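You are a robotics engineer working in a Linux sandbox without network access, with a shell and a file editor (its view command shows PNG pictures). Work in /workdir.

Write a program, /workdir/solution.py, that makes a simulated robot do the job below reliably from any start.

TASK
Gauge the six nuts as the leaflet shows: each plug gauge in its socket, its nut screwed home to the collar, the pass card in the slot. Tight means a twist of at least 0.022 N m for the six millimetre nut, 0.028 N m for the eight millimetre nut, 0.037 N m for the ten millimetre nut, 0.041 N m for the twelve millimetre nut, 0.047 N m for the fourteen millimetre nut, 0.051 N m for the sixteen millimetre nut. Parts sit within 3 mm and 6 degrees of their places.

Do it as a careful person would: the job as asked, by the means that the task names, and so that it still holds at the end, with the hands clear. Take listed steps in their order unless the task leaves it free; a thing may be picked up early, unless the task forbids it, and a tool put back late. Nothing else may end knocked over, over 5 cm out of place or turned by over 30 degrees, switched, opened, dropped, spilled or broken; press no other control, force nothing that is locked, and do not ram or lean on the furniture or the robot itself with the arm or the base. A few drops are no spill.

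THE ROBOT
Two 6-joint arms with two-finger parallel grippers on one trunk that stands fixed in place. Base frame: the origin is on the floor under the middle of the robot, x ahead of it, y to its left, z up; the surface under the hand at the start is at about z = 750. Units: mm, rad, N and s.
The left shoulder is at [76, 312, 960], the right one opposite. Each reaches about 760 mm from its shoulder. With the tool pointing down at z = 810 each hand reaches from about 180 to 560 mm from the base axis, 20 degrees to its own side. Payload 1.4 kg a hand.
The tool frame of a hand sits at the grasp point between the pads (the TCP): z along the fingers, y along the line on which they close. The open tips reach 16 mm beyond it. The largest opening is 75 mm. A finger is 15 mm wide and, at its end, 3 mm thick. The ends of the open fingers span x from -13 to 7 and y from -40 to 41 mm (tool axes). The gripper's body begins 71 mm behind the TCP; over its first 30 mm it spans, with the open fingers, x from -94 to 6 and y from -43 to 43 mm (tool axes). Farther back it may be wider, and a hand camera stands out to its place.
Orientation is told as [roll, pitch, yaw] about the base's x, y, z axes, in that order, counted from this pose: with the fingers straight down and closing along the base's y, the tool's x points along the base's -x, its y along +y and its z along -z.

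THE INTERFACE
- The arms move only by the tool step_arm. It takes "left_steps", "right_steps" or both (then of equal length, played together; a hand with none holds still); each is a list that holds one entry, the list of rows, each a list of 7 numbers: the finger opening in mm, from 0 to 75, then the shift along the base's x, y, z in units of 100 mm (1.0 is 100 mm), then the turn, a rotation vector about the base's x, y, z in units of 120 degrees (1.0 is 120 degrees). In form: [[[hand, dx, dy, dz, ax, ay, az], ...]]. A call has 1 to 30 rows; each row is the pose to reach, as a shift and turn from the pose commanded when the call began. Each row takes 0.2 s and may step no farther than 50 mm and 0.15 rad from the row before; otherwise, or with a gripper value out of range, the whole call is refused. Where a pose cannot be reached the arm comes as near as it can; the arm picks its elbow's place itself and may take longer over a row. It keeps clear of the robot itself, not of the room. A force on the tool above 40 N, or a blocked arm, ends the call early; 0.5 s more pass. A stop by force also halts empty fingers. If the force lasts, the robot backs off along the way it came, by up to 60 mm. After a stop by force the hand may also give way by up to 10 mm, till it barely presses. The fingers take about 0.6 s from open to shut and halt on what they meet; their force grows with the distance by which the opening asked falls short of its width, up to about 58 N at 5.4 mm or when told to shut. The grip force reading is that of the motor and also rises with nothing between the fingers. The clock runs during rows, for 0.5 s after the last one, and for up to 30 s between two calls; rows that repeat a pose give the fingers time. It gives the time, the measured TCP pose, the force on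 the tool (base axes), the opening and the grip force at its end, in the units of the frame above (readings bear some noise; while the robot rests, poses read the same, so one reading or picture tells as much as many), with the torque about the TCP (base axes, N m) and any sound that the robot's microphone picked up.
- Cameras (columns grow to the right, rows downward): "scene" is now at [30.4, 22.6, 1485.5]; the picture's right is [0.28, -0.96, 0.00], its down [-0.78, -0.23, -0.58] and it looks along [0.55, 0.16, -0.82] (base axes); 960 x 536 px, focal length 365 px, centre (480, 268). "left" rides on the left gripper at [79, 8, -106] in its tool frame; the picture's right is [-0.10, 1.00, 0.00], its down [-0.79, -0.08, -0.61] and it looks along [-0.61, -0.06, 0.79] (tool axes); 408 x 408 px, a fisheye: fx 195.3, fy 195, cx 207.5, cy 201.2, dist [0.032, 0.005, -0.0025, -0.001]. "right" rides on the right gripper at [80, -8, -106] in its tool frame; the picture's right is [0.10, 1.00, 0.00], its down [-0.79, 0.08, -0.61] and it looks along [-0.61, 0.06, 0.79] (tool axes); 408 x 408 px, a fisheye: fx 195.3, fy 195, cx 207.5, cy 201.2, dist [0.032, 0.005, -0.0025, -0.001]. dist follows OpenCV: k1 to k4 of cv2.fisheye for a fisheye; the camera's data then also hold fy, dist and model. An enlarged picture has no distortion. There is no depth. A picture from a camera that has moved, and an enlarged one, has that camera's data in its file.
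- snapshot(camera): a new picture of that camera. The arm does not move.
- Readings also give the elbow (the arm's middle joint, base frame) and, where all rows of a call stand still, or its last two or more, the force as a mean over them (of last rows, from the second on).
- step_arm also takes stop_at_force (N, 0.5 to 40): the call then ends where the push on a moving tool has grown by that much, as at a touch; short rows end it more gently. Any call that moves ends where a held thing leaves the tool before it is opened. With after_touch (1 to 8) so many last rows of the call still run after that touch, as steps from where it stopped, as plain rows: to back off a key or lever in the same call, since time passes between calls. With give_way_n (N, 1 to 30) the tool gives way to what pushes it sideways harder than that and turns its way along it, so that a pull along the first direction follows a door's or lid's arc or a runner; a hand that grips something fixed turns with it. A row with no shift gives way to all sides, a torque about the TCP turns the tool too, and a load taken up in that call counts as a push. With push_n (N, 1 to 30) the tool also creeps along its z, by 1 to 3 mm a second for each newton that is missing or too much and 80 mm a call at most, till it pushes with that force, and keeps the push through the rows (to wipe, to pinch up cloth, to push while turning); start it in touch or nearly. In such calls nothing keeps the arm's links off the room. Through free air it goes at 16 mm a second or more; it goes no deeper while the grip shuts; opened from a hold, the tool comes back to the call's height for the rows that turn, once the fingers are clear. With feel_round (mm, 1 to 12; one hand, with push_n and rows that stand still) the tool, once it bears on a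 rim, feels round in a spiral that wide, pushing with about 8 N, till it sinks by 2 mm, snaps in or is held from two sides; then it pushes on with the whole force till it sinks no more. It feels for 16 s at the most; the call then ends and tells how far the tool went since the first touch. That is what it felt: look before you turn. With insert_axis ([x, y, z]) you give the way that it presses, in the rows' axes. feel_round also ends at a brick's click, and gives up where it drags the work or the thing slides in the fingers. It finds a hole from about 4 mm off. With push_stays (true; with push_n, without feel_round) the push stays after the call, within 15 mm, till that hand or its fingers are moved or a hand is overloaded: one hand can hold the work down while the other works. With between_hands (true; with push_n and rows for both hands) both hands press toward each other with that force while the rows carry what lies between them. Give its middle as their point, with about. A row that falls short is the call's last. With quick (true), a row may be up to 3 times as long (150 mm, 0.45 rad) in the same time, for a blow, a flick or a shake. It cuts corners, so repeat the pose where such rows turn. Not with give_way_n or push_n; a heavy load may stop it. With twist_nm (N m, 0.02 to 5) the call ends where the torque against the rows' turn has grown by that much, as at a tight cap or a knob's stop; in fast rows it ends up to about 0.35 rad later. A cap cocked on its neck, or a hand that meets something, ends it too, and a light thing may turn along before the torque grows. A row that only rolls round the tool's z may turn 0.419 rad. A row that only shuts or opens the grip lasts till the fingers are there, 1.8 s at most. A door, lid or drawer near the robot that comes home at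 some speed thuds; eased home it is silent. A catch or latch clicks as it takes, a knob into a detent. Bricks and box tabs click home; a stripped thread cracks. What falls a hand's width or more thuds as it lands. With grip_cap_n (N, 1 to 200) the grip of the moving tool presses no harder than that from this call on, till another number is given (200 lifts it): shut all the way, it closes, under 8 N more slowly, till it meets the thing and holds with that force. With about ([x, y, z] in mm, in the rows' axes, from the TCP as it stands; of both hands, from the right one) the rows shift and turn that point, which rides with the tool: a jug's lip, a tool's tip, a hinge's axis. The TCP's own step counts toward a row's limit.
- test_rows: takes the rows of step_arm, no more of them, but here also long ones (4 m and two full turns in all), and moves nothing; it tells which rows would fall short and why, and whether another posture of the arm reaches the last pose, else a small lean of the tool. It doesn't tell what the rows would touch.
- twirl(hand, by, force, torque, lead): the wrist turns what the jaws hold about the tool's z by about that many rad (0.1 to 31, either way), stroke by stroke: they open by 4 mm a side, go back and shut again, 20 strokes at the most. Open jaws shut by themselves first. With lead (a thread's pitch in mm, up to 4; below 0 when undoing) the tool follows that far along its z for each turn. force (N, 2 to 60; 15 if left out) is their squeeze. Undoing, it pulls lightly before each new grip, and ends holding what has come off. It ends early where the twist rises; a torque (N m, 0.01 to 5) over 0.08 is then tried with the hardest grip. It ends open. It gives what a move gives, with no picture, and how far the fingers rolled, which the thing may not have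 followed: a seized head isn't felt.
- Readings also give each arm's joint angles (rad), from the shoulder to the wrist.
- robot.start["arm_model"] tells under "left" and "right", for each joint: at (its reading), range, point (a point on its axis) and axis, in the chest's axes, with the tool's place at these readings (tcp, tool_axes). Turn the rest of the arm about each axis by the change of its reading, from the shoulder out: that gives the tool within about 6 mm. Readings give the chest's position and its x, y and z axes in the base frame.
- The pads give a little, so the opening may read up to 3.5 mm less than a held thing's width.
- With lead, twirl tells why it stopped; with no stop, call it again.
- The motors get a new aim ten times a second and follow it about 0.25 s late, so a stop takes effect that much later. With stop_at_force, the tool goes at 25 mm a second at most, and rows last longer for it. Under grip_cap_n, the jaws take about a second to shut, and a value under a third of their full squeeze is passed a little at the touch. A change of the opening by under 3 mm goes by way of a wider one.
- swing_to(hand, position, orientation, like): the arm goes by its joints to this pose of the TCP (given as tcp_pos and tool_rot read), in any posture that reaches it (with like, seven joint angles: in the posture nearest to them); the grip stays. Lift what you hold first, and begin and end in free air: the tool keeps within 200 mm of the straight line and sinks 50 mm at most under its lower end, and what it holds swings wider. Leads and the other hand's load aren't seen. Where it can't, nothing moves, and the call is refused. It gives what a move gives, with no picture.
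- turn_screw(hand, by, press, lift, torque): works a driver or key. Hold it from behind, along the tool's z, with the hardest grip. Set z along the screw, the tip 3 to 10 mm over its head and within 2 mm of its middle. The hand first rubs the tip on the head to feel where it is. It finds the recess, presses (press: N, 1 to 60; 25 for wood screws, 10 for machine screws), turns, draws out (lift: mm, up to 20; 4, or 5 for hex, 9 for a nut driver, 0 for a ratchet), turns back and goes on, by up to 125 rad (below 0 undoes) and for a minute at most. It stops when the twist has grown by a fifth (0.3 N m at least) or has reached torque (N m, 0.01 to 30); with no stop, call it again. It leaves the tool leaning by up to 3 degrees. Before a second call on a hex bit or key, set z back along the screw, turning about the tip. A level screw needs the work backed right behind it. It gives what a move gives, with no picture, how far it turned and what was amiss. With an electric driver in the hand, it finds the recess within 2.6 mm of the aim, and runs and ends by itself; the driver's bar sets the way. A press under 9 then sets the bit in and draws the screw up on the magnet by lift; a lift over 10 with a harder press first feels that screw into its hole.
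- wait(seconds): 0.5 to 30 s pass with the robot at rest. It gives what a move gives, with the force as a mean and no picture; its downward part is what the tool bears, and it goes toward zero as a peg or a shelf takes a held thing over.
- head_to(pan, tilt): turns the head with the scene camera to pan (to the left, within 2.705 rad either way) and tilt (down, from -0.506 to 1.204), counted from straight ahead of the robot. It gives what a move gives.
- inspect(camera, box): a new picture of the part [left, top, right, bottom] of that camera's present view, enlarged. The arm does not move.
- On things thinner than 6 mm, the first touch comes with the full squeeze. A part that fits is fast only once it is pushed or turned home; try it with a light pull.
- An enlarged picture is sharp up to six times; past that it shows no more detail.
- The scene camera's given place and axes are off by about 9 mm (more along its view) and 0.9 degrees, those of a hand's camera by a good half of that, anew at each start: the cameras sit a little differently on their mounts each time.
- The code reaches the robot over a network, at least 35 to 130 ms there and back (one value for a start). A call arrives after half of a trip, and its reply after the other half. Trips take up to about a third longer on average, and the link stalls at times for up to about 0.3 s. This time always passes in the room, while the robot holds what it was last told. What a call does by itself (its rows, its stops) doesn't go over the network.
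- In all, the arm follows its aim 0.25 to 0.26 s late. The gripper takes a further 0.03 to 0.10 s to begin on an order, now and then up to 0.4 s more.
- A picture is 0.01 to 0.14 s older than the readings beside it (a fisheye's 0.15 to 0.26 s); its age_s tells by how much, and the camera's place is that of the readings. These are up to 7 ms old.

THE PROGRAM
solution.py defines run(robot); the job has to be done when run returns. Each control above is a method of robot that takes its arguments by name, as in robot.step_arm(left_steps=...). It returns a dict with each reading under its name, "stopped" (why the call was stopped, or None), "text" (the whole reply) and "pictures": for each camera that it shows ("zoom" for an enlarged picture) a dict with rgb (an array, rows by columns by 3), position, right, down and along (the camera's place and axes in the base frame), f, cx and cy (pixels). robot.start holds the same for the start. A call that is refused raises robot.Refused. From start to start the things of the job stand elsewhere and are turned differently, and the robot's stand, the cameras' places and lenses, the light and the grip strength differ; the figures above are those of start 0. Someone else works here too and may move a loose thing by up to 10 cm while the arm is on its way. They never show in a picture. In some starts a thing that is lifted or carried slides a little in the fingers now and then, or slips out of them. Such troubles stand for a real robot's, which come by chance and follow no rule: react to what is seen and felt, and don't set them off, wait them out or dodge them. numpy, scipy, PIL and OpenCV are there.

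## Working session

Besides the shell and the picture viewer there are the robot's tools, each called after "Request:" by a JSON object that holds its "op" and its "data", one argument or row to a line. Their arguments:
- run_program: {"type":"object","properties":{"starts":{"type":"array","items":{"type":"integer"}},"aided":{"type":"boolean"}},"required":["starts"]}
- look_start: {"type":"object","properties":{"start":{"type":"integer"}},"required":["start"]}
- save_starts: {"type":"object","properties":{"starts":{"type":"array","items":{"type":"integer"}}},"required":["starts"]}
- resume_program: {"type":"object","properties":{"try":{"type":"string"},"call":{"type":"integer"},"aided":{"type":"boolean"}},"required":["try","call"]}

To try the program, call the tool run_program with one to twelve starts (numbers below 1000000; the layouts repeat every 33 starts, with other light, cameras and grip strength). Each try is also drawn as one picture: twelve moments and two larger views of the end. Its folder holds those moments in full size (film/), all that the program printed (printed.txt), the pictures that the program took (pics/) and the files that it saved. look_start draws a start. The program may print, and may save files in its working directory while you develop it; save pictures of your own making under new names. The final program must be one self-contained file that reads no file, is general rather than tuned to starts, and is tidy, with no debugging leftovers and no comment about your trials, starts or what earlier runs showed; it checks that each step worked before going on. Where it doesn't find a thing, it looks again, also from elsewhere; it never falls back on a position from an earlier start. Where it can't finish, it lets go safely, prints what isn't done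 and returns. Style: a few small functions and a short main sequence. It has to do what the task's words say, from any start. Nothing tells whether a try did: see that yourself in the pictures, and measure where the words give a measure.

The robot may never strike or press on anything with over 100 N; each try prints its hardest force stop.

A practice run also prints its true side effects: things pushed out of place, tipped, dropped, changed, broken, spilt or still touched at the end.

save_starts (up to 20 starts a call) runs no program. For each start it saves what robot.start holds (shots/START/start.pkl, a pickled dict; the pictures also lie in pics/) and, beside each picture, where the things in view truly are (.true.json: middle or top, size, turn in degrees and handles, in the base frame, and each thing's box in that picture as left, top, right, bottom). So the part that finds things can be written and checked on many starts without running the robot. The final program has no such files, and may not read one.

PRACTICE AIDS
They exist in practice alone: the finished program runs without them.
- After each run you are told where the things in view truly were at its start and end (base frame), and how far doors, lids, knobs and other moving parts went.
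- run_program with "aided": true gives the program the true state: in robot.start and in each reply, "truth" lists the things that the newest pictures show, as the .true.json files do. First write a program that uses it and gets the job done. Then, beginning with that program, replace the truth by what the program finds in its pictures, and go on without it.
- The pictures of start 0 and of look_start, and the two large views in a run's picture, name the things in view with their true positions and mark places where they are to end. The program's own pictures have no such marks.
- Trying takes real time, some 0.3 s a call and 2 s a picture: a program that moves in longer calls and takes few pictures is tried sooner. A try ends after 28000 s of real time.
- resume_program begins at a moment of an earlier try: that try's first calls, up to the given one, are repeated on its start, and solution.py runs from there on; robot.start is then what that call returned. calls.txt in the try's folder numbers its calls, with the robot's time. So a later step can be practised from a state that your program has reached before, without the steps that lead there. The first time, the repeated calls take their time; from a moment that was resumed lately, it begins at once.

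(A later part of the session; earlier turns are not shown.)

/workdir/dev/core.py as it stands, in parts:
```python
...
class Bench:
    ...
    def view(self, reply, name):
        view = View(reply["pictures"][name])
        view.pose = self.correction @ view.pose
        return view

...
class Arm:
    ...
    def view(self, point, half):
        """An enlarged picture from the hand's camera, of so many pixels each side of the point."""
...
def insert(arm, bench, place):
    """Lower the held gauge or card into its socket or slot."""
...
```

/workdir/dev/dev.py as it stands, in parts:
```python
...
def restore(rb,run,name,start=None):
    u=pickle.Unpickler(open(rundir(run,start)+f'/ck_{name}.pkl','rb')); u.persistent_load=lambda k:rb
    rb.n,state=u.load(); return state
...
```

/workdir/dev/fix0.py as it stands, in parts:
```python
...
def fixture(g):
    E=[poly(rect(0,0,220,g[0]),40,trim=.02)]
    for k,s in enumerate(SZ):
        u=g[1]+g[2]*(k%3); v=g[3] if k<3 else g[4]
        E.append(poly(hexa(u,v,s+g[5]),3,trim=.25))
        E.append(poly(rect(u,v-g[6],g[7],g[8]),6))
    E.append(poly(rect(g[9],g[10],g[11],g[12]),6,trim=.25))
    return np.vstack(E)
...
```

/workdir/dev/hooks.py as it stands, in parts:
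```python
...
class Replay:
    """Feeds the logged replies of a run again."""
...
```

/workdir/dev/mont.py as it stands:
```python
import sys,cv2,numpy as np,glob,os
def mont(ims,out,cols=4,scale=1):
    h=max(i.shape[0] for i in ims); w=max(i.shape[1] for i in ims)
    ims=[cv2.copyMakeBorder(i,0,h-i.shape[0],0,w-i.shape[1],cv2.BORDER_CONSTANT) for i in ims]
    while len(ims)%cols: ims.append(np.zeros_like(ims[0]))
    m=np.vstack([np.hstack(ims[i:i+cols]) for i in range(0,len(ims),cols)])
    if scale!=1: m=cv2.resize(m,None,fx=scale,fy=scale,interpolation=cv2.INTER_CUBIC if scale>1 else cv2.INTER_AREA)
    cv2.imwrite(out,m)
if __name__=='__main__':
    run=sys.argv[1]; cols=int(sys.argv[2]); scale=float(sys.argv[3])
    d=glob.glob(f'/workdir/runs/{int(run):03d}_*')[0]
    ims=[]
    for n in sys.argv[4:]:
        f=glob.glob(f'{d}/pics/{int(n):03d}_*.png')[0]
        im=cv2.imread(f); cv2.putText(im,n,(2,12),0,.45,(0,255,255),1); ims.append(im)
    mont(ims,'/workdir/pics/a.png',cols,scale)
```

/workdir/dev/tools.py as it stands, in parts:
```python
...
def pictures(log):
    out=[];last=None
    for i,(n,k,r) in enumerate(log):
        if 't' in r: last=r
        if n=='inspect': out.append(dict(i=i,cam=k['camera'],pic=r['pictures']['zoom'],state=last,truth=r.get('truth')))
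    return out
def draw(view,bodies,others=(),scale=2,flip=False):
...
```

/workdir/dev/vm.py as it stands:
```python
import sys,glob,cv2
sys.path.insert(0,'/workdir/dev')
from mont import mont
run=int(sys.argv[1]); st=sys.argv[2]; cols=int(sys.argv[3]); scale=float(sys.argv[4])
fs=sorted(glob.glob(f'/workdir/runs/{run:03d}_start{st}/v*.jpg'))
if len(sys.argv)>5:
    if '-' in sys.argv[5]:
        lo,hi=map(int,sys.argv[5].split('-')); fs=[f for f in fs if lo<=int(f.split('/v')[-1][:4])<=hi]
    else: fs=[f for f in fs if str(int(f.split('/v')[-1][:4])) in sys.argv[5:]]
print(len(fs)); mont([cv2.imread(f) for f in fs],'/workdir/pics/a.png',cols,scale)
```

Request:
{"op": "run_program", "data": {
  "starts": [99,100,101,102,103,105],
  "aided": true
}}

```text
start 99: the program ran to its end; ended at 478 s after 296 calls; force stops 0; side effects: none; picture: runs/016_start99/film.png
truly, at the start (base frame, mm): white plug gauge middle [509.0, 216.0, 793.0], turned -70.0 degrees; yellow plug gauge middle [406.0, 179.0, 794.0], turned -70.0 degrees; red plug gauge middle [458.0, 197.0, 795.0], turned -70.0 degrees; green plug gauge middle [490.0, 269.0, 795.0], turned -70.0 degrees; blue plug gauge middle [387.0, 231.0, 796.0], turned -70.0 degrees; purple plug gauge middle [439.0, 250.0, 796.0], turned -70.0 degrees; green pass card middle [347.0, 187.0, 787.0], turned -70.0 degrees; six millimetre nut middle [450.0, -294.0, 762.0], turned 41.0 degrees; eight millimetre nut middle [506.0, -230.0, 765.0], turned -105.0 degrees; ten millimetre nut middle [538.0, -240.0, 768.0], turned -87.0 degrees; twelve millimetre nut middle [429.0, -246.0, 771.0], turned -87.0 degrees; fourteen millimetre nut middle [494.0, -280.0, 774.0], turned -77.0 degrees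; sixteen millimetre nut middle [541.0, -292.0, 777.0], turned -87.0 degrees; first off tray middle [485.0, -269.0, 758.0], turned -87.0 degrees; wooden gauge holder middle [425.0, 215.0, 763.0], turned -70.0 degrees; leaflet middle [718.0, 46.0, 883.0], turned -94.0 degrees
truly, at the end (base frame, mm): white plug gauge middle [466.0, 90.0, 795.0], turned -97.0 degrees; yellow plug gauge middle [406.0, 179.0, 794.0], turned -70.0 degrees; red plug gauge middle [458.0, 197.0, 795.0], turned -70.0 degrees; green plug gauge middle [490.0, 269.0, 795.0], turned -70.0 degrees; blue plug gauge middle [387.0, 231.0, 796.0], turned -70.0 degrees; purple plug gauge middle [439.0, 250.0, 796.0], turned -70.0 degrees; green pass card middle [496.0, -72.0, 788.0], turned -90.0 degrees; six millimetre nut middle [466.0, 90.0, 834.0], turned 129.0 degrees; eight millimetre nut middle [506.0, -230.0, 765.0], turned -105.0 degrees; ten millimetre nut middle [538.0, -240.0, 768.0], turned -87.0 degrees; twelve millimetre nut middle [429.0, -246.0, 771.0], turned -87.0 degrees; fourteen millimetre nut middle [494.0, -280.0, 774.0], turned -77.0 degrees; sixteen millimetre nut middle [541.0, -292.0, 777.0], turned -87.0 degrees; small open cardboard box middle [503.0, -543.0, 867.0], turned 90.0 degrees; wooden gauge holder middle [425.0, 215.0, 763.0], turned -70.0 degrees; first off tray middle [485.0, -269.0, 758.0], turned -87.0 degrees
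size 6
CK setup 23; CK g6 79; CK n6 233; calls 296 real 684

start 100: the program ran to its end; ended at 446 s after 282 calls; force stops 0; side effects: none; picture: runs/016_start100/film.png
truly, at the start (base frame, mm): white plug gauge middle [471.0, 25.0, 793.0], turned -75.0 degrees; yellow plug gauge middle [365.0, -3.0, 794.0], turned -75.0 degrees; red plug gauge middle [418.0, 11.0, 795.0], turned -75.0 degrees; green plug gauge middle [457.0, 80.0, 795.0], turned -75.0 degrees; blue plug gauge middle [350.0, 51.0, 796.0], turned -75.0 degrees; purple plug gauge middle [404.0, 65.0, 796.0], turned -75.0 degrees; green pass card middle [307.0, 11.0, 787.0], turned -75.0 degrees; six millimetre nut middle [356.0, -481.0, 762.0], turned -135.0 degrees; eight millimetre nut middle [403.0, -368.0, 765.0], turned -177.0 degrees; ten millimetre nut middle [452.0, -361.0, 768.0], turned 85.0 degrees; twelve millimetre nut middle [342.0, -411.0, 771.0], turned -64.0 degrees; fourteen millimetre nut middle [414.0, -434.0, 774.0], turned -64.0 degrees; sixteen millimetre nut middle [460.0, -409.0, 777.0], turned 33.0 degrees; first off tray middle [403.0, -410.0, 758.0], turned -64.0 degrees; wooden gauge holder middle [387.0, 32.0, 763.0], turned -75.0 degrees; small open cardboard box middle [503.0, -693.0, 867.0], turned 90.0 degrees
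truly, at the end (base frame, mm): white plug gauge middle [471.0, 25.0, 793.0], turned -75.0 degrees; yellow plug gauge middle [365.0, -3.0, 794.0], turned -75.0 degrees; red plug gauge middle [418.0, 11.0, 795.0], turned -75.0 degrees; green plug gauge middle [526.0, -60.0, 796.0], turned -94.0 degrees; blue plug gauge middle [350.0, 51.0, 796.0], turned -75.0 degrees; purple plug gauge middle [404.0, 65.0, 796.0], turned -75.0 degrees; green pass card middle [496.0, -222.0, 788.0], turned -90.0 degrees; six millimetre nut middle [356.0, -481.0, 762.0], turned -135.0 degrees; eight millimetre nut middle [403.0, -368.0, 765.0], turned -177.0 degrees; ten millimetre nut middle [452.0, -361.0, 768.0], turned 85.0 degrees; twelve millimetre nut middle [526.0, -60.0, 844.0], turned 130.0 degrees; fourteen millimetre nut middle [414.0, -434.0, 774.0], turned -64.0 degrees; sixteen millimetre nut middle [460.0, -409.0, 777.0], turned 33.0 degrees; first off tray middle [403.0, -410.0, 758.0], turned -64.0 degrees; small open cardboard box middle [503.0, -693.0, 867.0], turned 90.0 degrees
size 12
CK setup 25; CK g12 83; CK n12 228; calls 282 real 644

start 101: the program ran to its end; ended at 496 s after 339 calls; force stops 0; side effects: fo card is still touched; picture: runs/016_start101/film.png
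truly, at the start (base frame, mm): white plug gauge middle [561.0, 125.0, 793.0], turned -87.0 degrees; yellow plug gauge middle [451.0, 118.0, 794.0], turned -87.0 degrees; red plug gauge middle [506.0, 122.0, 795.0], turned -87.0 degrees; green plug gauge middle [558.0, 181.0, 795.0], turned -87.0 degrees; blue plug gauge middle [448.0, 174.0, 796.0], turned -87.0 degrees; purple plug gauge middle [503.0, 178.0, 796.0], turned -87.0 degrees; green pass card middle [398.0, 143.0, 787.0], turned -87.0 degrees; six millimetre nut middle [317.0, -388.0, 762.0], turned 162.0 degrees; eight millimetre nut middle [392.0, -322.0, 765.0], turned 109.0 degrees; ten millimetre nut middle [442.0, -298.0, 768.0], turned 38.0 degrees; twelve millimetre nut middle [323.0, -340.0, 771.0], turned 149.0 degrees; fourteen millimetre nut middle [351.0, -378.0, 774.0], turned -95.0 degrees; sixteen millimetre nut middle [434.0, -343.0, 777.0], turned -77.0 degrees; first off tray middle [374.0, -330.0, 758.0], turned -77.0 degrees; leaflet middle [717.0, -179.0, 883.0], turned -90.0 degrees; wooden gauge holder middle [480.0, 148.0, 763.0], turned -87.0 degrees
truly, at the end (base frame, mm): white plug gauge middle [561.0, 125.0, 793.0], turned -87.0 degrees; yellow plug gauge middle [451.0, 118.0, 794.0], turned -87.0 degrees; red plug gauge middle [466.0, -120.0, 796.0], turned -95.0 degrees; green plug gauge middle [558.0, 181.0, 795.0], turned -87.0 degrees; blue plug gauge middle [448.0, 174.0, 796.0], turned -87.0 degrees; purple plug gauge middle [503.0, 178.0, 796.0], turned -87.0 degrees; green pass card middle [497.0, -172.0, 830.0], turned -94.0 degrees; six millimetre nut middle [319.0, -387.0, 762.0], turned 162.0 degrees; eight millimetre nut middle [393.0, -321.0, 765.0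], turned 109.0 degrees; ten millimetre nut middle [466.0, -120.0, 840.0], turned 57.0 degrees; twelve millimetre nut middle [324.0, -339.0, 771.0], turned 149.0 degrees; fourteen millimetre nut middle [353.0, -377.0, 774.0], turned -95.0 degrees; sixteen millimetre nut middle [435.0, -342.0, 777.0], turned -76.0 degrees; leaflet middle [717.0, -179.0, 883.0], turned -90.0 degrees; first off tray middle [375.0, -329.0, 758.0], turned -76.0 degrees; wooden gauge holder middle [480.0, 148.0, 763.0], turned -87.0 degrees
size 10
CK setup 25; CK g10 79; CK n10 235; EXC 339 Trouble('the pass card does not go in')
calls 339 real 732

start 102: the program ran to its end; ended at 463 s after 279 calls; force stops 0; side effects: none; picture: runs/016_start102/film.png
truly, at the start (base frame, mm): white plug gauge middle [520.0, 124.0, 793.0], turned -77.0 degrees; yellow plug gauge middle [413.0, 99.0, 794.0], turned -77.0 degrees; red plug gauge middle [467.0, 111.0, 795.0], turned -77.0 degrees; green plug gauge middle [507.0, 178.0, 795.0], turned -77.0 degrees; blue plug gauge middle [400.0, 153.0, 796.0], turned -77.0 degrees; purple plug gauge middle [454.0, 166.0, 796.0], turned -77.0 degrees; green pass card middle [356.0, 114.0, 787.0], turned -77.0 degrees; six millimetre nut middle [318.0, -448.0, 762.0], turned -78.0 degrees; eight millimetre nut middle [361.0, -386.0, 765.0], turned -78.0 degrees; ten millimetre nut middle [432.0, -365.0, 768.0], turned -105.0 degrees; twelve millimetre nut middle [307.0, -398.0, 771.0], turned -78.0 degrees; fourteen millimetre nut middle [372.0, -437.0, 774.0], turned -78.0 degrees; sixteen millimetre nut middle [426.0, -426.0, 777.0], turned -78.0 degrees; first off tray middle [367.0, -412.0, 758.0], turned -78.0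 degrees; wooden gauge holder middle [436.0, 133.0, 763.0], turned -77.0 degrees; leaflet middle [636.0, -216.0, 883.0], turned -91.0 degrees
truly, at the end (base frame, mm): white plug gauge middle [520.0, 124.0, 793.0], turned -77.0 degrees; yellow plug gauge middle [413.0, 98.0, 794.0], turned -77.0 degrees; red plug gauge middle [467.0, 111.0, 795.0], turned -77.0 degrees; green plug gauge middle [507.0, 178.0, 795.0], turned -77.0 degrees; blue plug gauge middle [476.0, -115.0, 797.0], turned -95.0 degrees; purple plug gauge middle [454.0, 166.0, 796.0], turned -77.0 degrees; green pass card middle [446.0, -222.0, 788.0], turned -90.0 degrees; six millimetre nut middle [318.0, -448.0, 762.0], turned -78.0 degrees; eight millimetre nut middle [361.0, -386.0, 765.0], turned -78.0 degrees; ten millimetre nut middle [432.0, -365.0, 768.0], turned -105.0 degrees; twelve millimetre nut middle [307.0, -398.0, 771.0], turned -78.0 degrees; fourteen millimetre nut middle [476.0, -115.0, 846.0], turned 87.0 degrees; sixteen millimetre nut middle [426.0, -426.0, 777.0], turned -78.0 degrees; first off tray middle [367.0, -412.0, 758.0], turned -78.0 degrees; small open cardboard box middle [453.0, -693.0, 867.0], turned 90.0 degrees
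size 14
CK setup 25; CK g14 76; CK n14 226; calls 279 real 617

start 103: the program ran to its end; ended at 459 s after 278 calls; force stops 0; side effects: none; picture: runs/016_start103/film.png
truly, at the start (base frame, mm): white plug gauge middle [531.0, 137.0, 793.0], turned -91.0 degrees; yellow plug gauge middle [421.0, 139.0, 794.0], turned -91.0 degrees; red plug gauge middle [476.0, 138.0, 795.0], turned -91.0 degrees; green plug gauge middle [532.0, 193.0, 795.0], turned -91.0 degrees; blue plug gauge middle [422.0, 195.0, 796.0], turned -91.0 degrees; purple plug gauge middle [477.0, 194.0, 796.0], turned -91.0 degrees; green pass card middle [370.0, 168.0, 787.0], turned -91.0 degrees; six millimetre nut middle [311.0, -367.0, 762.0], turned -121.0 degrees; eight millimetre nut middle [396.0, -326.0, 765.0], turned -99.0 degrees; ten millimetre nut middle [450.0, -316.0, 768.0], turned -33.0 degrees; twelve millimetre nut middle [322.0, -333.0, 771.0], turned -13.0 degrees; fourteen millimetre nut middle [381.0, -364.0, 774.0], turned 6.0 degrees; sixteen millimetre nut middle [443.0, -385.0, 777.0], turned -99.0 degrees; first off tray middle [392.0, -351.0, 758.0], turned -99.0 degrees; leaflet middle [668.0, -125.0, 883.0], turned -96.0 degrees; wooden gauge holder middle [452.0, 166.0, 763.0], turned -91.0 degrees
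truly, at the end (base frame, mm): white plug gauge middle [531.0, 137.0, 793.0], turned -91.0 degrees; yellow plug gauge middle [421.0, 139.0, 794.0], turned -91.0 degrees; red plug gauge middle [476.0, 138.0, 795.0], turned -91.0 degrees; green plug gauge middle [532.0, 193.0, 795.0], turned -91.0 degrees; blue plug gauge middle [422.0, 195.0, 796.0], turned -91.0 degrees; purple plug gauge middle [476.0, -120.0, 797.0], turned -154.0 degrees; green pass card middle [446.0, -172.0, 788.0], turned -90.0 degrees; six millimetre nut middle [311.0, -367.0, 762.0], turned -121.0 degrees; eight millimetre nut middle [396.0, -326.0, 765.0], turned -99.0 degrees; ten millimetre nut middle [450.0, -316.0, 768.0], turned -33.0 degrees; twelve millimetre nut middle [322.0, -333.0, 771.0], turned -13.0 degrees; fourteen millimetre nut middle [381.0, -364.0, 774.0], turned 6.0 degrees; sixteen millimetre nut middle [476.0, -120.0, 849.0], turned 71.0 degrees; small open cardboard box middle [453.0, -643.0, 867.0], turned 90.0 degrees; first off tray middle [392.0, -351.0, 758.0], turned -99.0 degrees
size 16
CK setup 26; CK g16 75; CK n16 224; calls 278 real 626

start 105: the program ran to its end; ended at 112 s after 83 calls; force stops 0; side effects: none; picture: runs/016_start105/film.png
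truly, at the start (base frame, mm): white plug gauge middle [551.0, 44.0, 793.0], turned -101.0 degrees; yellow plug gauge middle [443.0, 65.0, 794.0], turned -101.0 degrees; red plug gauge middle [497.0, 54.0, 795.0], turned -101.0 degrees; green plug gauge middle [562.0, 99.0, 795.0], turned -101.0 degrees; blue plug gauge middle [454.0, 120.0, 796.0], turned -101.0 degrees; purple plug gauge middle [508.0, 109.0, 796.0], turned -101.0 degrees; green pass card middle [397.0, 102.0, 787.0], turned -101.0 degrees; six millimetre nut middle [438.0, -411.0, 762.0], turned 105.0 degrees; eight millimetre nut middle [518.0, -382.0, 765.0], turned -126.0 degrees; ten millimetre nut middle [563.0, -415.0, 768.0], turned -126.0 degrees; twelve millimetre nut middle [446.0, -359.0, 771.0], turned -61.0 degrees; fourteen millimetre nut middle [488.0, -424.0, 774.0], turned -126.0 degrees; sixteen millimetre nut middle [532.0, -457.0, 777.0], turned -126.0 degrees; first off tray middle [503.0, -403.0, 758.0], turned -126.0 degrees; small open cardboard box middle [553.0, -693.0, 867.0], turned 90.0 degrees; wooden gauge holder middle [478.0, 86.0, 763.0], turned -101.0 degrees
truly, at the end (base frame, mm): white plug gauge middle [551.0, 44.0, 793.0], turned -101.0 degrees; yellow plug gauge middle [516.0, -115.0, 795.0], turned -91.0 degrees; red plug gauge middle [497.0, 54.0, 795.0], turned -101.0 degrees; green plug gauge middle [562.0, 99.0, 795.0], turned -101.0 degrees; blue plug gauge middle [454.0, 120.0, 796.0], turned -101.0 degrees; purple plug gauge middle [508.0, 109.0, 796.0], turned -101.0 degrees; green pass card middle [397.0, 102.0, 787.0], turned -101.0 degrees; six millimetre nut middle [438.0, -411.0, 762.0], turned 105.0 degrees; eight millimetre nut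 middle [518.0, -382.0, 765.0], turned -126.0 degrees; ten millimetre nut middle [563.0, -415.0, 768.0], turned -126.0 degrees; twelve millimetre nut middle [446.0, -359.0, 771.0], turned -61.0 degrees; fourteen millimetre nut middle [488.0, -424.0, 774.0], turned -126.0 degrees; sixteen millimetre nut middle [532.0, -457.0, 777.0], turned -126.0 degrees; first off tray middle [503.0, -403.0, 758.0], turned -126.0 degrees; small open cardboard box middle [553.0, -693.0, 867.0], turned 90.0 degrees; leaflet middle [785.0, -187.0, 883.0], turned -92.0 degrees
size 8
CK setup 25; CK g8 74; EXC 83 Trouble('the tray is not where it was')
calls 83 real 164
```

```bash
cd /workdir; cat runs/016_start99/dbg.txt | sed -n '/PLAN M6 nut/,$p' | cut -c1-220
```

```text
79 PLAN M6 nut right lean 28 merit 8 t 46.9
85   sight r tray [0.7 0.2 -2.6 -0.5 0.1 0.4] q0.99
85     refit M6 nut q0.75 [-0.3 -0.0 0.0 0.0 0.0 2.1] at [455.1 -302.7 762.0] true [450.0, -294.0, 762.0] yaw 41.0 tilt 0
87   settle 2 [-0.5 0.3 -0.4 -0.0 0.3 0.1] trim [-1.3 4.0 0.7 0.5 1.0 4.2]
91   sight r tray [-0.3 -0.4 0.4 0.1 -0.0 0.1] q0.98
91     refit M6 nut q0.81 [0.2 0.1 0.0 0.0 0.0 1.7] at [455.2 -302.6 762.0] true [450.0, -294.0, 762.0] yaw 41.0 tilt 0
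93   settle 1 [-0.4 -0.4 0.2 -0.2 0.1 0.0] trim [-0.2 6.1 2.4 -3.1 4.5 2.9]
94   grip (0, 25) gap 9.1 [-1.1 0.8 -2.4 0.3 0.1 0.2]
97   rise 15 [-0.8 0.0 -1.1 -0.1 0.1 0.4] gap 9.1
101     refit M6 nut q0.94 [-0.2 -0.9 -0.0 -0.1 0.1 0.1] at [477.6 80.1 908.5] true [468.0, 88.0, 909.0] yaw 136.0 tilt 4
101   sight r fixture [1.4 -0.8 1.9 0.4 0.4 -0.1] q1.00
103   settle 2 [0.2 -0.2 -0.8 -0.2 0.1 -0.2] trim [0.5 7.5 -6.6 3.3 4.0 -0.2]
106     refit M6 nut q0.97 [-0.2 -0.0 0.3 -0.0 -0.0 -0.0] at [474.8 81.0 852.0] true [465.0, 89.0, 852.0] yaw 136.0 tilt 0
106   sight r fixture [-0.0 0.1 0.3 -0.1 0.0 -0.0] q0.99
106     refit M6 gauge q0.84 [-0.1 -0.1 -0.0 -0.5 0.3 -0.5] at [475.3 81.6 794.2] true [466.0, 90.0, 795.0] yaw -90.0 tilt 0
107   settle 1 [-0.1 -0.0 0.5 -0.1 0.0 -0.1] trim [0.5 7.5 -6.6 3.3 4.0 -0.2]
116   lower 9 [-0.8 0.1 1.6 0.4 -0.3 0.1] lag [0.2 0.1 -13.1]
121   rise 6 [-0.8 0.3 -0.8 0.0 0.3 0.1] gap 9.1
124     refit M6 nut q0.90 [-0.3 0.5 -0.4 -0.0 0.3 -0.1] at [475.7 80.9 844.5] true [466.0, 89.0, 844.0] yaw 77.0 tilt 0
124   sight r fixture [-0.5 0.5 0.1 -0.3 0.2 -0.2] q0.85
124     refit M6 gauge q0.60 [0.4 -0.5 -0.1 0.3 -0.1 -1.4] at [475.3 80.9 794.1] true [466.0, 90.0, 799.0] yaw -90.0 tilt 0
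124     refit M6 gauge q0.89 [0.4 -0.5 -0.3 0.3 0.1 -1.8] at [475.3 80.8 799.2] true [466.0, 90.0, 799.0] yaw -90.0 tilt 0
126   lower 2 [-0.4 0.6 0.4 0.3 0.3 0.2] lag [0.6 0.6 0.2]
126   IS_CAUGHT 1.0
128   grip (22.6,) gap 22.1 [0.3 -0.0 2.6 0.0 -0.2 -0.0]
131   sight r fixture [0.0 -0.1 -0.0 -0.0 0.0 -0.0] q0.85
131     refit M6 gauge q0.86 [0.0 -0.0 0.2 -0.0 0.3 -1.4] at [475.5 81.6 794.4] true [466.0, 90.0, 795.0] yaw -90.0 tilt 0
131     refit M6 nut q0.87 [-0.0 0.1 0.2 -0.0 0.0 0.8] at [475.6 81.6 840.0] true [466.0, 90.0, 840.0] yaw 77.0 tilt 0
131   THREAD_LEFT 6.14
133   stroke 0 start [0.1 1.7 4.5 0.5 -0.7 0.2] end [2.0 -1.4 2.9 0.5 -0.0 -0.1] [9.1] [0.05] False
135   stroke 0 start [0.1 1.7 5.0 0.6 -0.3 0.1] end [-0.6 -0.4 -1.8 0.0 0.6 0.2] [9.3] [0.08] False
137   stroke 0 start [-1.4 1.0 0.8 0.0 0.1 0.0] end [0.9 -0.0 -1.5 0.3 -0.2 0.3] [9.2] [0.06] False
139   stroke 0 start [-0.4 -0.2 0.5 0.0 0.1 0.0] end [1.0 -0.1 -0.8 0.0 -0.0 0.4] [9.2] [0.1] False
141   stroke 0 start [-0.8 1.0 -0.1 0.0 0.1 0.0] end [0.4 0.3 -2.5 0.2 0.2 0.2] [9.3] [0.08] False
143   stroke 0 start [-0.9 0.3 -1.0 0.0 0.1 0.3] end [0.9 0.3 -1.6 0.1 0.2 0.2] [9.3] [0.11] False
145   stroke 0 start [-0.4 1.5 0.8 0.2 -0.2 0.1] end [0.3 0.1 -2.1 0.0 0.3 0.1] [9.3] [0.08] False
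147   stroke 0 start [-1.4 0.8 0.2 -0.1 0.2 0.3] end [1.2 0.2 -2.2 0.2 0.2 -0.1] [9.2] [0.09] False
149   stroke 0 start [-1.0 0.8 0.1 0.1 -0.1 -0.3] end [-0.4 0.2 -1.7 -0.3 0.2 0.4] [9.3] [0.08] False
151   stroke 0 start [-0.9 0.7 0.6 0.0 -0.3 0.1] end [1.2 0.8 -1.2 0.0 -0.0 0.3] [9.3] [0.07] False
153   stroke 0 start [0.0 1.4 0.2 -0.1 -0.1 0.5] end [0.3 -0.1 -2.6 0.1 0.4 0.0] [9.3] [0.05] False
155   stroke 0 start [-1.4 1.2 -1.7 0.0 0.2 0.1] end [0.4 0.2 -1.6 0.1 0.3 0.3] [9.3] [0.07] False
156   grip (22.6,) gap 22.4 [-0.4 -0.7 0.9 -0.2 0.1 -0.1]
159   sight r fixture [0.0 0.5 0.1 -0.1 0.0 0.0] q0.87
159     refit M6 gauge q0.89 [0.0 -0.0 0.1 0.1 0.1 -4.8] at [475.5 81.4 794.4] true [466.0, 90.0, 795.0] yaw -96.0 tilt 0
159     refit M6 nut q0.89 [-0.0 -0.0 -0.0 -0.0 -0.0 2.9] at [475.7 81.3 838.1] true [466.0, 90.0, 838.0] yaw 82.0 tilt 0
159   THREAD_LEFT 4.13
161   stroke 0 start [-0.6 1.0 1.0 -0.1 -0.0 0.0] end [1.1 -1.0 -1.7 0.2 0.2 0.1] [9.3] [0.02] False
163   stroke 0 start [-1.0 1.1 0.3 -0.2 -0.1 -0.1] end [0.1 0.7 -0.8 0.2 0.2 0.4] [9.3] [0.09] False
165   stroke 0 start [-0.6 1.1 0.2 0.1 -0.0 0.3] end [-0.9 1.0 -1.2 0.2 0.2 0.4] [9.2] [0.09] False
167   stroke 0 start [-0.6 0.7 0.4 0.1 0.2 0.0] end [-0.2 -0.0 -2.0 0.1 0.4 0.4] [9.2] [0.07] False
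169   stroke 0 start [-1.0 -0.1 -0.7 -0.1 0.3 0.2] end [-0.1 0.5 -2.0 0.0 0.2 0.2] [9.3] [0.08] False
171   stroke 0 start [-1.1 0.9 0.8 0.0 -0.1 0.0] end [0.5 0.2 -0.2 0.3 -0.1 0.4] [9.3] [0.04] False
173   stroke 0 start [0.1 0.8 -0.1 0.0 -0.1 -0.1] end [-0.9 0.4 -2.2 0.0 0.3 0.4] [9.3] [0.07] False
175   stroke 0 start [-1.3 0.6 -0.2 -0.0 0.0 -0.0] end [0.6 0.3 -1.2 0.4 -0.1 0.4] [9.3] [0.08] False
177   stroke 0 start [-1.8 2.1 -0.1 -0.0 0.1 0.6] end [-0.1 0.7 -2.6 0.1 0.3 0.2] [9.3] [0.1] False
179   stroke 0 start [-0.6 0.8 0.5 -0.1 -0.1 0.1] end [0.1 0.5 -1.2 0.3 0.1 0.4] [9.2] [0.1] False
181   stroke 0 start [-0.4 1.1 -0.5 0.1 0.1 0.2] end [-0.9 0.2 -2.9 0.0 0.1 0.2] [9.3] [0.05] False
183   stroke 0 start [-1.3 0.4 0.2 0.0 -0.2 0.0] end [0.2 0.5 -1.2 0.0 0.0 0.4] [9.3] [0.08] False
184   grip (22.6,) gap 22.3 [-0.6 -0.8 -0.0 -0.1 0.1 -0.2]
187   sight r fixture [-0.3 -0.3 -0.3 0.0 -0.0 -0.0] q0.87
187     refit M6 gauge q0.93 [0.0 -0.1 0.0 0.0 -0.1 -1.0] at [475.4 81.4 794.5] true [466.0, 90.0, 795.0] yaw -97.0 tilt 0
187     refit M6 nut q0.87 [-0.0 -0.0 0.0 0.0 -0.0 2.5] at [475.5 81.3 836.1] true [466.0, 90.0, 836.0] yaw 80.0 tilt 0
187   THREAD_LEFT 2.14
189   stroke 0 start [-1.3 1.9 0.5 0.2 0.0 0.2] end [0.1 0.2 -2.2 0.0 0.4 0.4] [9.3] [0.07] False
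191   stroke 0 start [-0.9 -0.4 -0.3 -0.1 0.1 0.3] end [-0.3 0.3 -0.9 -0.0 0.3 0.2] [9.3] [0.05] False
193   stroke 0 start [0.0 0.9 -0.4 -0.1 0.0 0.1] end [-0.9 -0.0 -3.6 -0.1 0.5 0.1] [9.3] [0.07] False
195   stroke 0 start [-0.9 0.6 0.5 0.2 -0.1 -0.0] end [-0.0 0.2 -3.3 -0.1 0.2 0.3] [9.3] [0.05] False
197   stroke 0 start [-1.3 0.8 -0.5 -0.0 0.2 -0.1] end [0.4 0.3 -0.4 0.4 0.2 0.5] [9.3] [0.1] False
199   stroke 0 start [-0.2 1.1 -0.5 -0.1 0.0 0.1] end [-0.3 0.4 -1.8 0.0 0.1 0.3] [9.3] [0.09] False
201   stroke 0 start [-0.9 1.0 1.2 0.0 -0.4 0.3] end [0.7 0.5 -1.5 0.4 0.1 0.3] [9.3] [0.09] False
203   stroke 0 start [-0.8 -0.2 -0.4 0.0 -0.1 0.1] end [0.5 0.2 0.1 0.4 -0.1 0.6] [9.2] [0.03] False
205   stroke 0 start [-0.7 1.2 0.0 -0.0 0.1 -0.1] end [1.2 -1.0 -1.9 0.1 0.3 0.2] [9.3] [0.05] False
206   grip (22.6,) gap 22.4 [-1.4 0.7 0.9 -0.2 0.1 0.4]
209   sight r fixture [0.3 0.5 0.1 -0.0 0.0 -0.0] q0.86
209     refit M6 gauge q0.96 [0.1 -0.1 0.1 0.1 -0.1 0.5] at [475.3 81.3 794.6] true [466.0, 90.0, 795.0] yaw -95.0 tilt 0
209     refit M6 nut q0.86 [-0.0 0.1 0.0 -0.0 -0.0 6.5] at [475.3 81.3 834.7] true [466.0, 90.0, 835.0] yaw -97.0 tilt 0
209   THREAD_LEFT 0.69
211   stroke 0 start [-0.4 0.6 -0.1 -0.0 0.2 0.4] end [-0.8 0.4 -2.2 0.2 0.4 0.3] [10.3] [0.09] False
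212   grip (22.6,) gap 22.3 [-0.3 -0.5 0.0 -0.4 -0.1 -0.1]
215   sight r fixture [-0.1 -0.2 -0.1 0.0 0.0 0.0] q0.86
215     refit M6 gauge q0.92 [0.0 -0.0 0.1 0.0 -0.1 -0.5] at [475.3 81.3 794.6] true [466.0, 90.0, 795.0] yaw -96.0 tilt 0
215     refit M6 nut q0.79 [0.0 -0.1 0.0 0.0 -0.0 10.0] at [475.3 81.1 834.7] true [466.0, 90.0, 834.0] yaw -151.0 tilt 0
215   THREAD_LEFT 0.53
217   grip (0, 12) gap 9.3 [-0.5 0.1 -2.8 -0.2 0.5 0.2]
221   stroke 1 start [-0.5 1.1 1.0 0.1 -0.3 -0.0] end [0.1 0.5 -2.0 0.3 0.6 0.4] [9.3, 9.3, 9.3, 9.3] [0.1, 0.1, 0.08, 0.06] False
223   grip (0, 12) gap 9.3 [0.2 0.2 -1.1 -0.0 0.0 0.1]
226   stroke 1 start [-1.4 0.5 0.4 -0.1 0.1 0.1] end [1.5 1.3 -0.3 0.1 -0.2 1.0] [9.3, 9.6, 10.6] [0.06, 0.23, 0.13] True
227   grip (22.6,) gap 22.6 [-0.9 -0.1 -0.2 -0.1 0.5 -0.6]
230   sight r fixture [0.5 0.1 -0.0 -0.0 0.1 -0.0] q0.91
230     refit M6 gauge q0.91 [-0.0 -0.0 0.1 0.0 0.1 -0.7] at [475.3 81.3 794.7] true [466.0, 90.0, 795.0] yaw -97.0 tilt 0
230     refit M6 nut q1.00 [0.0 0.0 -0.1 -0.0 0.0 -22.0] at [475.3 81.2 834.5] true [466.0, 90.0, 834.0] yaw 129.0 tilt 0
230   THREAD_LEFT 0.26
233   rise 25 [-0.1 0.2 -1.4 -0.0 0.1 0.1] gap 22.6
233 PLAN pass card left lean 40 merit 12 t 115.2
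239   sight l holder [-0.5 1.7 -2.8 0.3 0.3 -0.3] q0.92
239     refit pass card q0.90 [0.1 -0.2 0.0 -0.3 -0.0 -0.2] at [357.7 179.9 787.0] true [347.0, 187.0, 787.0] yaw -70.0 tilt 0
241   settle 2 [-0.1 0.4 0.7 0.1 -0.1 0.0] trim [0.8 1.0 2.8 -5.2 1.0 0.4]
244   sight l holder [-0.3 -0.1 -0.3 0.1 0.2 -0.1] q0.99
244     refit pass card q0.88 [0.4 0.0 0.0 -0.2 -0.3 0.4] at [357.9 179.7 787.0] true [347.0, 187.0, 787.0] yaw -70.0 tilt 0
247   settle 2 [-0.7 -0.2 -0.4 -0.2 0.1 -0.1] trim [-1.2 5.2 3.1 -5.9 -4.6 1.3]
248   grip (0, 60) gap 3.0 [1.2 -0.5 0.5 -0.1 -0.3 0.1]
252   rise 35 [-0.5 -0.1 -0.6 0.0 0.4 0.0] gap 3.0
257     refit pass card q0.93 [3.0 0.1 -0.9 -0.1 1.3 -0.2] at [506.0 -86.3 929.2] true [498.0, -75.0, 931.0] yaw -90.0 tilt 6
257   sight l fixture [2.1 0.6 2.3 0.3 0.5 -0.2] q0.92
262   settle 5 [-0.2 -0.6 -0.9 0.1 0.1 -0.1] trim [-0.7 -2.7 -7.2 2.5 -2.2 0.5]
265     refit pass card q0.94 [-0.0 0.2 0.3 0.0 -0.1 0.2] at [503.0 -81.7 826.9] true [495.0, -71.0, 828.0] yaw -90.0 tilt 1
265   sight l fixture [-0.3 -0.8 -0.4 -0.2 -0.2 0.1] q0.91
272   settle 7 [-0.7 -0.8 -2.5 -0.2 -0.0 -0.1] trim [-2.4 2.3 -7.7 6.9 5.2 -4.9]
285   lower 13 [0.1 -0.6 -0.8 -0.3 -0.0 0.1] lag [-0.4 -0.2 -4.3]
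287   grip (15.64,) gap 15.9 [0.0 0.0 0.2 -0.0 -0.0 0.1]
291   rise 30 [0.0 -0.6 3.0 0.0 0.0 -0.1] gap 15.9
294   sight l fixture [0.2 -0.0 -0.2 -0.2 -0.1 0.0] q0.93
294     refit pass card q0.92 [-0.1 -0.1 -0.3 0.0 -0.5 0.2] at [503.6 -80.7 787.7] true [496.0, -72.0, 788.0] yaw -90.0 tilt 0
```

```bash
cd /workdir; cat runs/016_start105/dbg.txt | sed -n '/PLAN M8 nut/,$p' | cut -c1-220 | head -12; cat runs/016_start101/dbg.txt | sed -n '/PLAN M10 nut/,$p' | grep -v 'stroke 0'| cut -c1-220
```

```text
74 PLAN M8 nut right lean 20 merit 9 t 100.0
78   sight r tray [3.3 5.4 -1.0 0.7 -1.2 0.1] q0.57
78     refit M8 nut q0.65 [-0.5 0.2 0.0 0.0 0.0 1.0] at [516.5 -396.4 765.0] true [518.0, -382.0, 765.0] yaw -126.0 tilt 0
80   settle 2 [1.0 0.5 0.8 0.2 -0.0 0.0] trim [1.0 4.8 -2.0 1.7 -2.3 0.4]
83   sight FAILED the tray is not where it was
83 Traceback (most recent call last):
  File "/workdir/dev/hooks.py", line 64, in run
    try: main(rb)
         ~~~~^^^^
  File "solution.py", line 8, in run
    core.place_nut(arms,bench,size); checkpoint(rb,f'n{size}',(bench,arms))
    ~~~~~~~~~~~~~~^^^^^^^^^^^^^^^^^
79 PLAN M10 nut right lean 20 merit 5 t 107.0
83   sight r tray [-1.2 -0.8 -1.6 -0.1 0.1 0.1] q1.00
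83     refit M10 nut q0.84 [0.2 0.0 0.0 0.0 0.0 1.4] at [441.3 -297.4 768.0] true [442.0, -298.0, 768.0] yaw 38.0 tilt 0
85   settle 2 [0.4 0.6 0.7 -0.0 -0.1 0.0] trim [-0.7 9.5 -6.3 4.1 6.3 6.2]
88   sight r tray [0.5 0.5 -0.4 0.1 -0.3 0.1] q1.00
88     refit M10 nut q0.89 [0.0 -0.0 0.0 0.0 0.0 -0.4] at [441.3 -297.4 768.0] true [442.0, -298.0, 768.0] yaw 38.0 tilt 0
96   settle 7 [0.6 -0.1 1.7 0.0 -0.3 -0.1] trim [0.2 28.0 12.7 -26.7 -2.7 4.4]
97   grip (0, 25) gap 16.4 [3.3 -2.2 -0.3 -0.5 -0.8 -0.1]
101   rise 15 [-0.1 0.5 -1.2 -0.1 0.2 0.1] gap 16.4
105     refit M10 nut q0.94 [-0.2 -0.8 0.3 0.0 -0.1 0.1] at [465.0 -121.4 913.3] true [466.0, -123.0, 914.0] yaw 62.0 tilt 1
105   sight r fixture [0.4 0.0 0.7 0.0 0.1 -0.0] q0.96
107   settle 2 [1.3 0.0 1.0 0.1 -0.3 -0.1] trim [-1.6 0.7 -0.7 -7.9 2.4 0.5]
110     refit M10 nut q0.94 [-0.4 0.2 0.2 -0.0 -0.0 0.0] at [464.8 -119.0 862.5] true [466.0, -121.0, 864.0] yaw 62.0 tilt 1
110   sight r fixture [-0.5 0.4 0.4 0.0 0.0 -0.0] q0.97
110     refit M10 gauge q0.79 [0.0 -0.1 0.1 -0.0 0.1 -1.4] at [464.1 -119.3 795.7] true [466.0, -120.0, 796.0] yaw -90.0 tilt 0
112   settle 2 [0.1 0.2 -0.7 -0.0 0.0 0.1] trim [-1.5 4.6 0.8 -6.2 3.2 0.8]
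121   lower 9 [0.6 0.6 1.2 0.3 -0.4 -0.2] lag [0.2 0.0 -13.9]
126   rise 6 [-0.5 0.0 -0.6 -0.0 0.2 0.0] gap 16.4
129     refit M10 nut q0.90 [-0.4 0.6 0.3 -0.0 1.5 -0.1] at [465.6 -119.7 852.9] true [467.0, -120.0, 854.0] yaw 1.0 tilt 1
129   sight r fixture [-0.9 0.1 0.4 -0.0 0.1 0.0] q0.91
129     refit M10 gauge q0.61 [-0.0 -0.0 -0.9 -0.1 -0.7 -1.1] at [463.7 -119.6 794.8] true [466.0, -120.0, 800.0] yaw -91.0 tilt 1
129     refit M10 gauge q0.86 [-0.0 -0.0 -0.2 0.1 -0.2 -0.7] at [464.0 -119.5 800.7] true [466.0, -120.0, 800.0] yaw -91.0 tilt 1
132   lower 3 [0.3 0.6 0.5 0.2 -0.1 0.0] lag [1.0 1.4 -2.3]
132   IS_CAUGHT 1.0
134   grip (30.72,) gap 31.6 [0.4 0.3 0.4 0.1 -0.2 -0.0]
137   sight r fixture [-0.3 -0.3 -0.0 -0.0 0.0 0.0] q0.91
137     refit M10 gauge q0.80 [0.0 0.1 -0.1 -0.3 -0.3 -0.8] at [463.8 -119.1 795.6] true [466.0, -120.0, 796.0] yaw -91.0 tilt 0
137     refit M10 nut q0.86 [0.4 -0.0 1.0 0.0 -0.0 -59.2] at [463.8 -119.1 849.0] true [466.0, -120.0, 849.0] yaw 1.0 tilt 0
137   THREAD_LEFT 9.14
162   grip (30.72,) gap 30.8 [-0.1 0.3 0.1 0.1 0.0 0.0]
165   sight r fixture [-0.2 0.2 -0.2 -0.1 -0.1 -0.0] q0.91
165     refit M10 gauge q0.85 [0.0 -0.0 0.1 0.2 0.1 -3.4] at [464.0 -119.2 795.6] true [466.0, -120.0, 796.0] yaw -95.0 tilt 0
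165     refit M10 nut q0.92 [0.7 0.0 -0.2 -0.0 0.0 -32.3] at [464.5 -119.3 845.8] true [466.0, -120.0, 846.0] yaw 29.0 tilt 0
165   THREAD_LEFT 5.91
190   grip (30.72,) gap 30.4 [-1.0 0.0 -0.0 0.0 0.2 0.2]
193   sight r fixture [-0.0 -0.3 0.1 0.1 0.0 0.1] q0.93
193     refit M10 gauge q0.87 [0.0 -0.1 0.0 -0.1 0.1 -1.2] at [464.0 -119.2 795.6] true [466.0, -120.0, 796.0] yaw -96.0 tilt 0
193     refit M10 nut q0.90 [0.4 -0.0 0.3 0.0 -0.0 -16.1] at [464.3 -119.2 843.1] true [466.0, -120.0, 843.0] yaw 45.0 tilt 0
193   THREAD_LEFT 3.18
214   grip (30.72,) gap 30.8 [-0.1 0.4 -0.2 0.2 0.0 -0.4]
217   sight r fixture [-0.0 0.1 0.2 -0.1 0.1 -0.0] q0.92
217     refit M10 gauge q0.90 [0.0 -0.1 -0.0 0.0 0.0 -0.2] at [464.1 -119.3 795.6] true [466.0, -120.0, 796.0] yaw -96.0 tilt 0
217     refit M10 nut q0.86 [0.0 -0.1 0.4 -0.0 0.0 1.1] at [464.0 -119.4 840.9] true [466.0, -120.0, 841.0] yaw -177.0 tilt 0
217   THREAD_LEFT 1.03
222   grip (30.72,) gap 30.8 [-0.0 0.4 0.1 0.1 0.1 -0.1]
225   sight r fixture [0.2 0.1 -0.1 -0.0 -0.0 -0.0] q0.93
225     refit M10 gauge q0.83 [0.0 -0.0 -0.1 -0.0 0.0 -0.2] at [464.1 -119.3 795.5] true [466.0, -120.0, 796.0] yaw -96.0 tilt 0
225     refit M10 nut q0.90 [0.0 -0.1 -0.0 0.0 0.0 1.1] at [464.0 -119.4 840.3] true [466.0, -120.0, 840.0] yaw 63.0 tilt 0
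225   THREAD_LEFT 0.53
227   grip (0, 12) gap 16.8 [-1.2 -0.0 -0.9 0.0 0.3 0.2]
228   stroke 1 start [1.1 0.1 0.5 0.0 0.1 -0.0] end [-0.7 -0.4 -0.6 -0.2 0.2 1.4] [17.6] [0.24] True
229   grip (30.72,) gap 30.4 [0.2 0.6 0.5 0.2 0.1 -0.3]
232   sight r fixture [0.0 -0.1 0.1 0.0 0.0 0.0] q0.95
232     refit M10 gauge q0.82 [0.0 0.0 -0.1 0.0 0.0 0.5] at [464.2 -119.3 795.4] true [466.0, -120.0, 796.0] yaw -95.0 tilt 0
232     refit M10 nut q0.93 [0.1 -0.1 -0.2 0.0 -0.0 9.3] at [464.2 -119.2 840.0] true [466.0, -120.0, 840.0] yaw 57.0 tilt 0
232   THREAD_LEFT 0.37
235   rise 25 [-0.3 -0.0 -0.9 -0.0 0.1 0.3] gap 30.4
235 PLAN pass card right lean 32 merit 12 t 392.9
239   sight r holder [0.9 -0.7 -0.8 0.0 0.2 0.3] q0.97
239     refit pass card q0.84 [0.2 -0.0 -0.0 -0.1 -0.4 0.9] at [395.1 143.9 787.0] true [398.0, 143.0, 787.0] yaw -87.0 tilt 0
241   settle 2 [0.2 0.6 1.4 0.1 0.0 -0.2] trim [-0.9 8.4 -9.9 4.9 1.2 -0.7]
244   sight r holder [-0.6 0.4 0.3 -0.0 0.1 -0.0] q0.98
244     refit pass card q0.84 [-0.1 0.1 0.0 -0.0 0.2 -0.5] at [395.2 143.9 787.0] true [398.0, 143.0, 787.0] yaw -87.0 tilt 0
251   settle 6 [-0.5 0.6 -0.1 0.0 0.1 0.1] trim [-0.4 2.5 -4.8 2.2 1.2 -2.2]
252   grip (0, 60) gap 3.1 [-0.5 -0.4 -0.3 -0.1 0.2 -0.3]
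256   rise 35 [-0.3 0.4 1.3 0.2 0.0 0.0] gap 3.1
260     refit pass card q0.88 [1.8 -0.3 0.6 0.0 0.2 3.3] at [494.6 -170.0 931.3] true [497.0, -172.0, 932.0] yaw -90.0 tilt 1
260   sight r fixture [0.5 -0.0 0.1 -0.0 0.0 -0.3] q0.98
262   settle 2 [-0.5 0.6 0.4 0.1 -0.1 -0.0] trim [-0.5 7.4 -7.4 3.9 0.8 -3.6]
266     refit pass card q0.87 [-0.1 0.6 -0.3 0.0 0.2 0.6] at [493.7 -171.6 826.8] true [497.0, -173.0, 827.0] yaw -93.0 tilt 0
266   sight r fixture [0.6 -0.6 -0.1 0.0 0.0 -0.0] q0.94
269   settle 3 [0.5 0.1 0.6 -0.1 0.0 0.1] trim [1.0 9.7 -11.6 5.5 1.8 2.0]
280   lower 11 [-0.9 0.5 22.8 0.2 0.4 -0.5] lag [0.7 -0.3 -14.6]
282   rise 16 [-0.2 0.4 -1.2 0.0 0.7 -0.0] gap 3.1
284   settle 2 [0.4 0.1 0.8 0.0 -0.2 0.1] trim [1.4 -5.9 2.6 -0.3 0.1 6.6]
287     refit pass card q0.90 [0.1 -0.1 0.3 -0.1 -0.1 0.2] at [494.9 -171.2 828.0] true [498.0, -173.0, 828.0] yaw -94.0 tilt 0
287   sight r fixture [0.1 0.0 0.1 -0.0 0.0 0.0] q0.92
289   settle 2 [0.2 0.2 0.6 -0.0 0.0 -0.1] trim [-0.6 1.5 -1.8 3.7 -1.8 1.9]
299   lower 10 [0.3 0.3 24.3 0.1 -0.4 0.3] lag [-0.5 -0.5 -13.0]
301   rise 15 [0.0 0.1 -1.9 -0.1 0.5 0.1] gap 3.1
302   settle 1 [-0.1 0.4 -0.5 -0.0 0.1 0.4] trim [1.2 -7.6 0.2 -0.7 0.3 5.3]
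305     refit pass card q0.84 [-0.0 -0.2 -0.4 -0.1 -0.1 -0.0] at [494.2 -171.1 826.0] true [497.0, -173.0, 827.0] yaw -94.0 tilt 0
305   sight r fixture [0.1 0.0 0.1 0.0 -0.0 0.0] q0.92
307   settle 2 [-0.6 0.4 -0.2 0.1 -0.3 0.2] trim [0.7 -4.2 -1.4 -0.8 -0.9 1.1]
316   lower 9 [-0.7 0.1 22.8 0.0 -0.0 -0.2] lag [0.6 -1.1 -9.9]
318   rise 16 [-0.9 -0.1 0.1 -0.1 0.2 -0.3] gap 3.1
321   settle 3 [0.8 -0.4 0.5 -0.1 -0.1 -0.2] trim [0.4 4.3 -1.3 2.1 -3.0 2.4]
324     refit pass card q0.92 [0.1 0.1 0.3 -0.0 -0.0 0.0] at [494.9 -171.4 827.8] true [498.0, -173.0, 828.0] yaw -94.0 tilt 0
324   sight r fixture [-0.3 0.1 0.2 -0.0 0.0 -0.0] q0.94
325   settle 1 [-0.3 -0.1 0.8 -0.1 0.0 -0.0] trim [0.4 4.3 -1.3 2.1 -3.0 2.4]
336   lower 11 [-0.9 0.9 22.8 0.4 -0.0 0.1] lag [0.7 0.1 -14.9]
339   rise 16 [0.8 0.3 2.9 0.2 -0.2 -0.2] gap 3.1
339 Traceback (most recent call last):
  File "/workdir/dev/hooks.py", line 64, in run
    try: main(rb)
         ~~~~^^^^
  File "solution.py", line 9, in run
    core.place_card(arms,bench); core.park(*arms)
    ~~~~~~~~~~~~~~~^^^^^^^^^^^^
  File "/workdir/dev/core.py", line 1114, in place_card
    insert(arm, bench, target)
    ~~~~~~^^^^^^^^^^^^^^^^^^^^
  File "/workdir/dev/core.py", line 962, in insert
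    raise Trouble(f"the {part.name} does not go in")
core.Trouble: the pass card does not go in
```

```bash
cd /workdir; python3 dev/vm.py 16 101 4 0.7 88 244 260 266; cp pics/a.png pics/b.png; python3 dev/vm.py 16 105 4 0.7 78; python3 - <<'E'
import sys; sys.path.insert(0,'/workdir/dev')
from hooks import *
rb=RB[0]=Replay(16,105); bench,arms=restore(rb,16,'setup',105)
P=[p for p in pictures(rb.log) if p['cam']=='scene']
ims=[cv2.imread(f) for f in sorted(glob.glob('/workdir/runs/016_start105/v0078*'))]
v=bench.view({'pictures':{'z':P[-1]['pic']}},'z'); ims.append(draw(v,[bench.tray]+bench.on_tray,bench.things,1))
ims.append(bench.wide.image[...,::-1].astype(np.uint8))
mont(ims,'/workdir/pics/a.png',2,1)
print(vec(bench.tray.pose),vec(bench.fixture.pose),vec(bench.holder.pose))
E
rm -f dbg.txt
```

```text
8
2
[ 504.2  -419.89  750.      0.      0.     53.19] [ 537.51 -153.54  750.     -0.     -0.    -90.33] [ 478.41   73.13  750.     -0.     -0.   -101.37]
```

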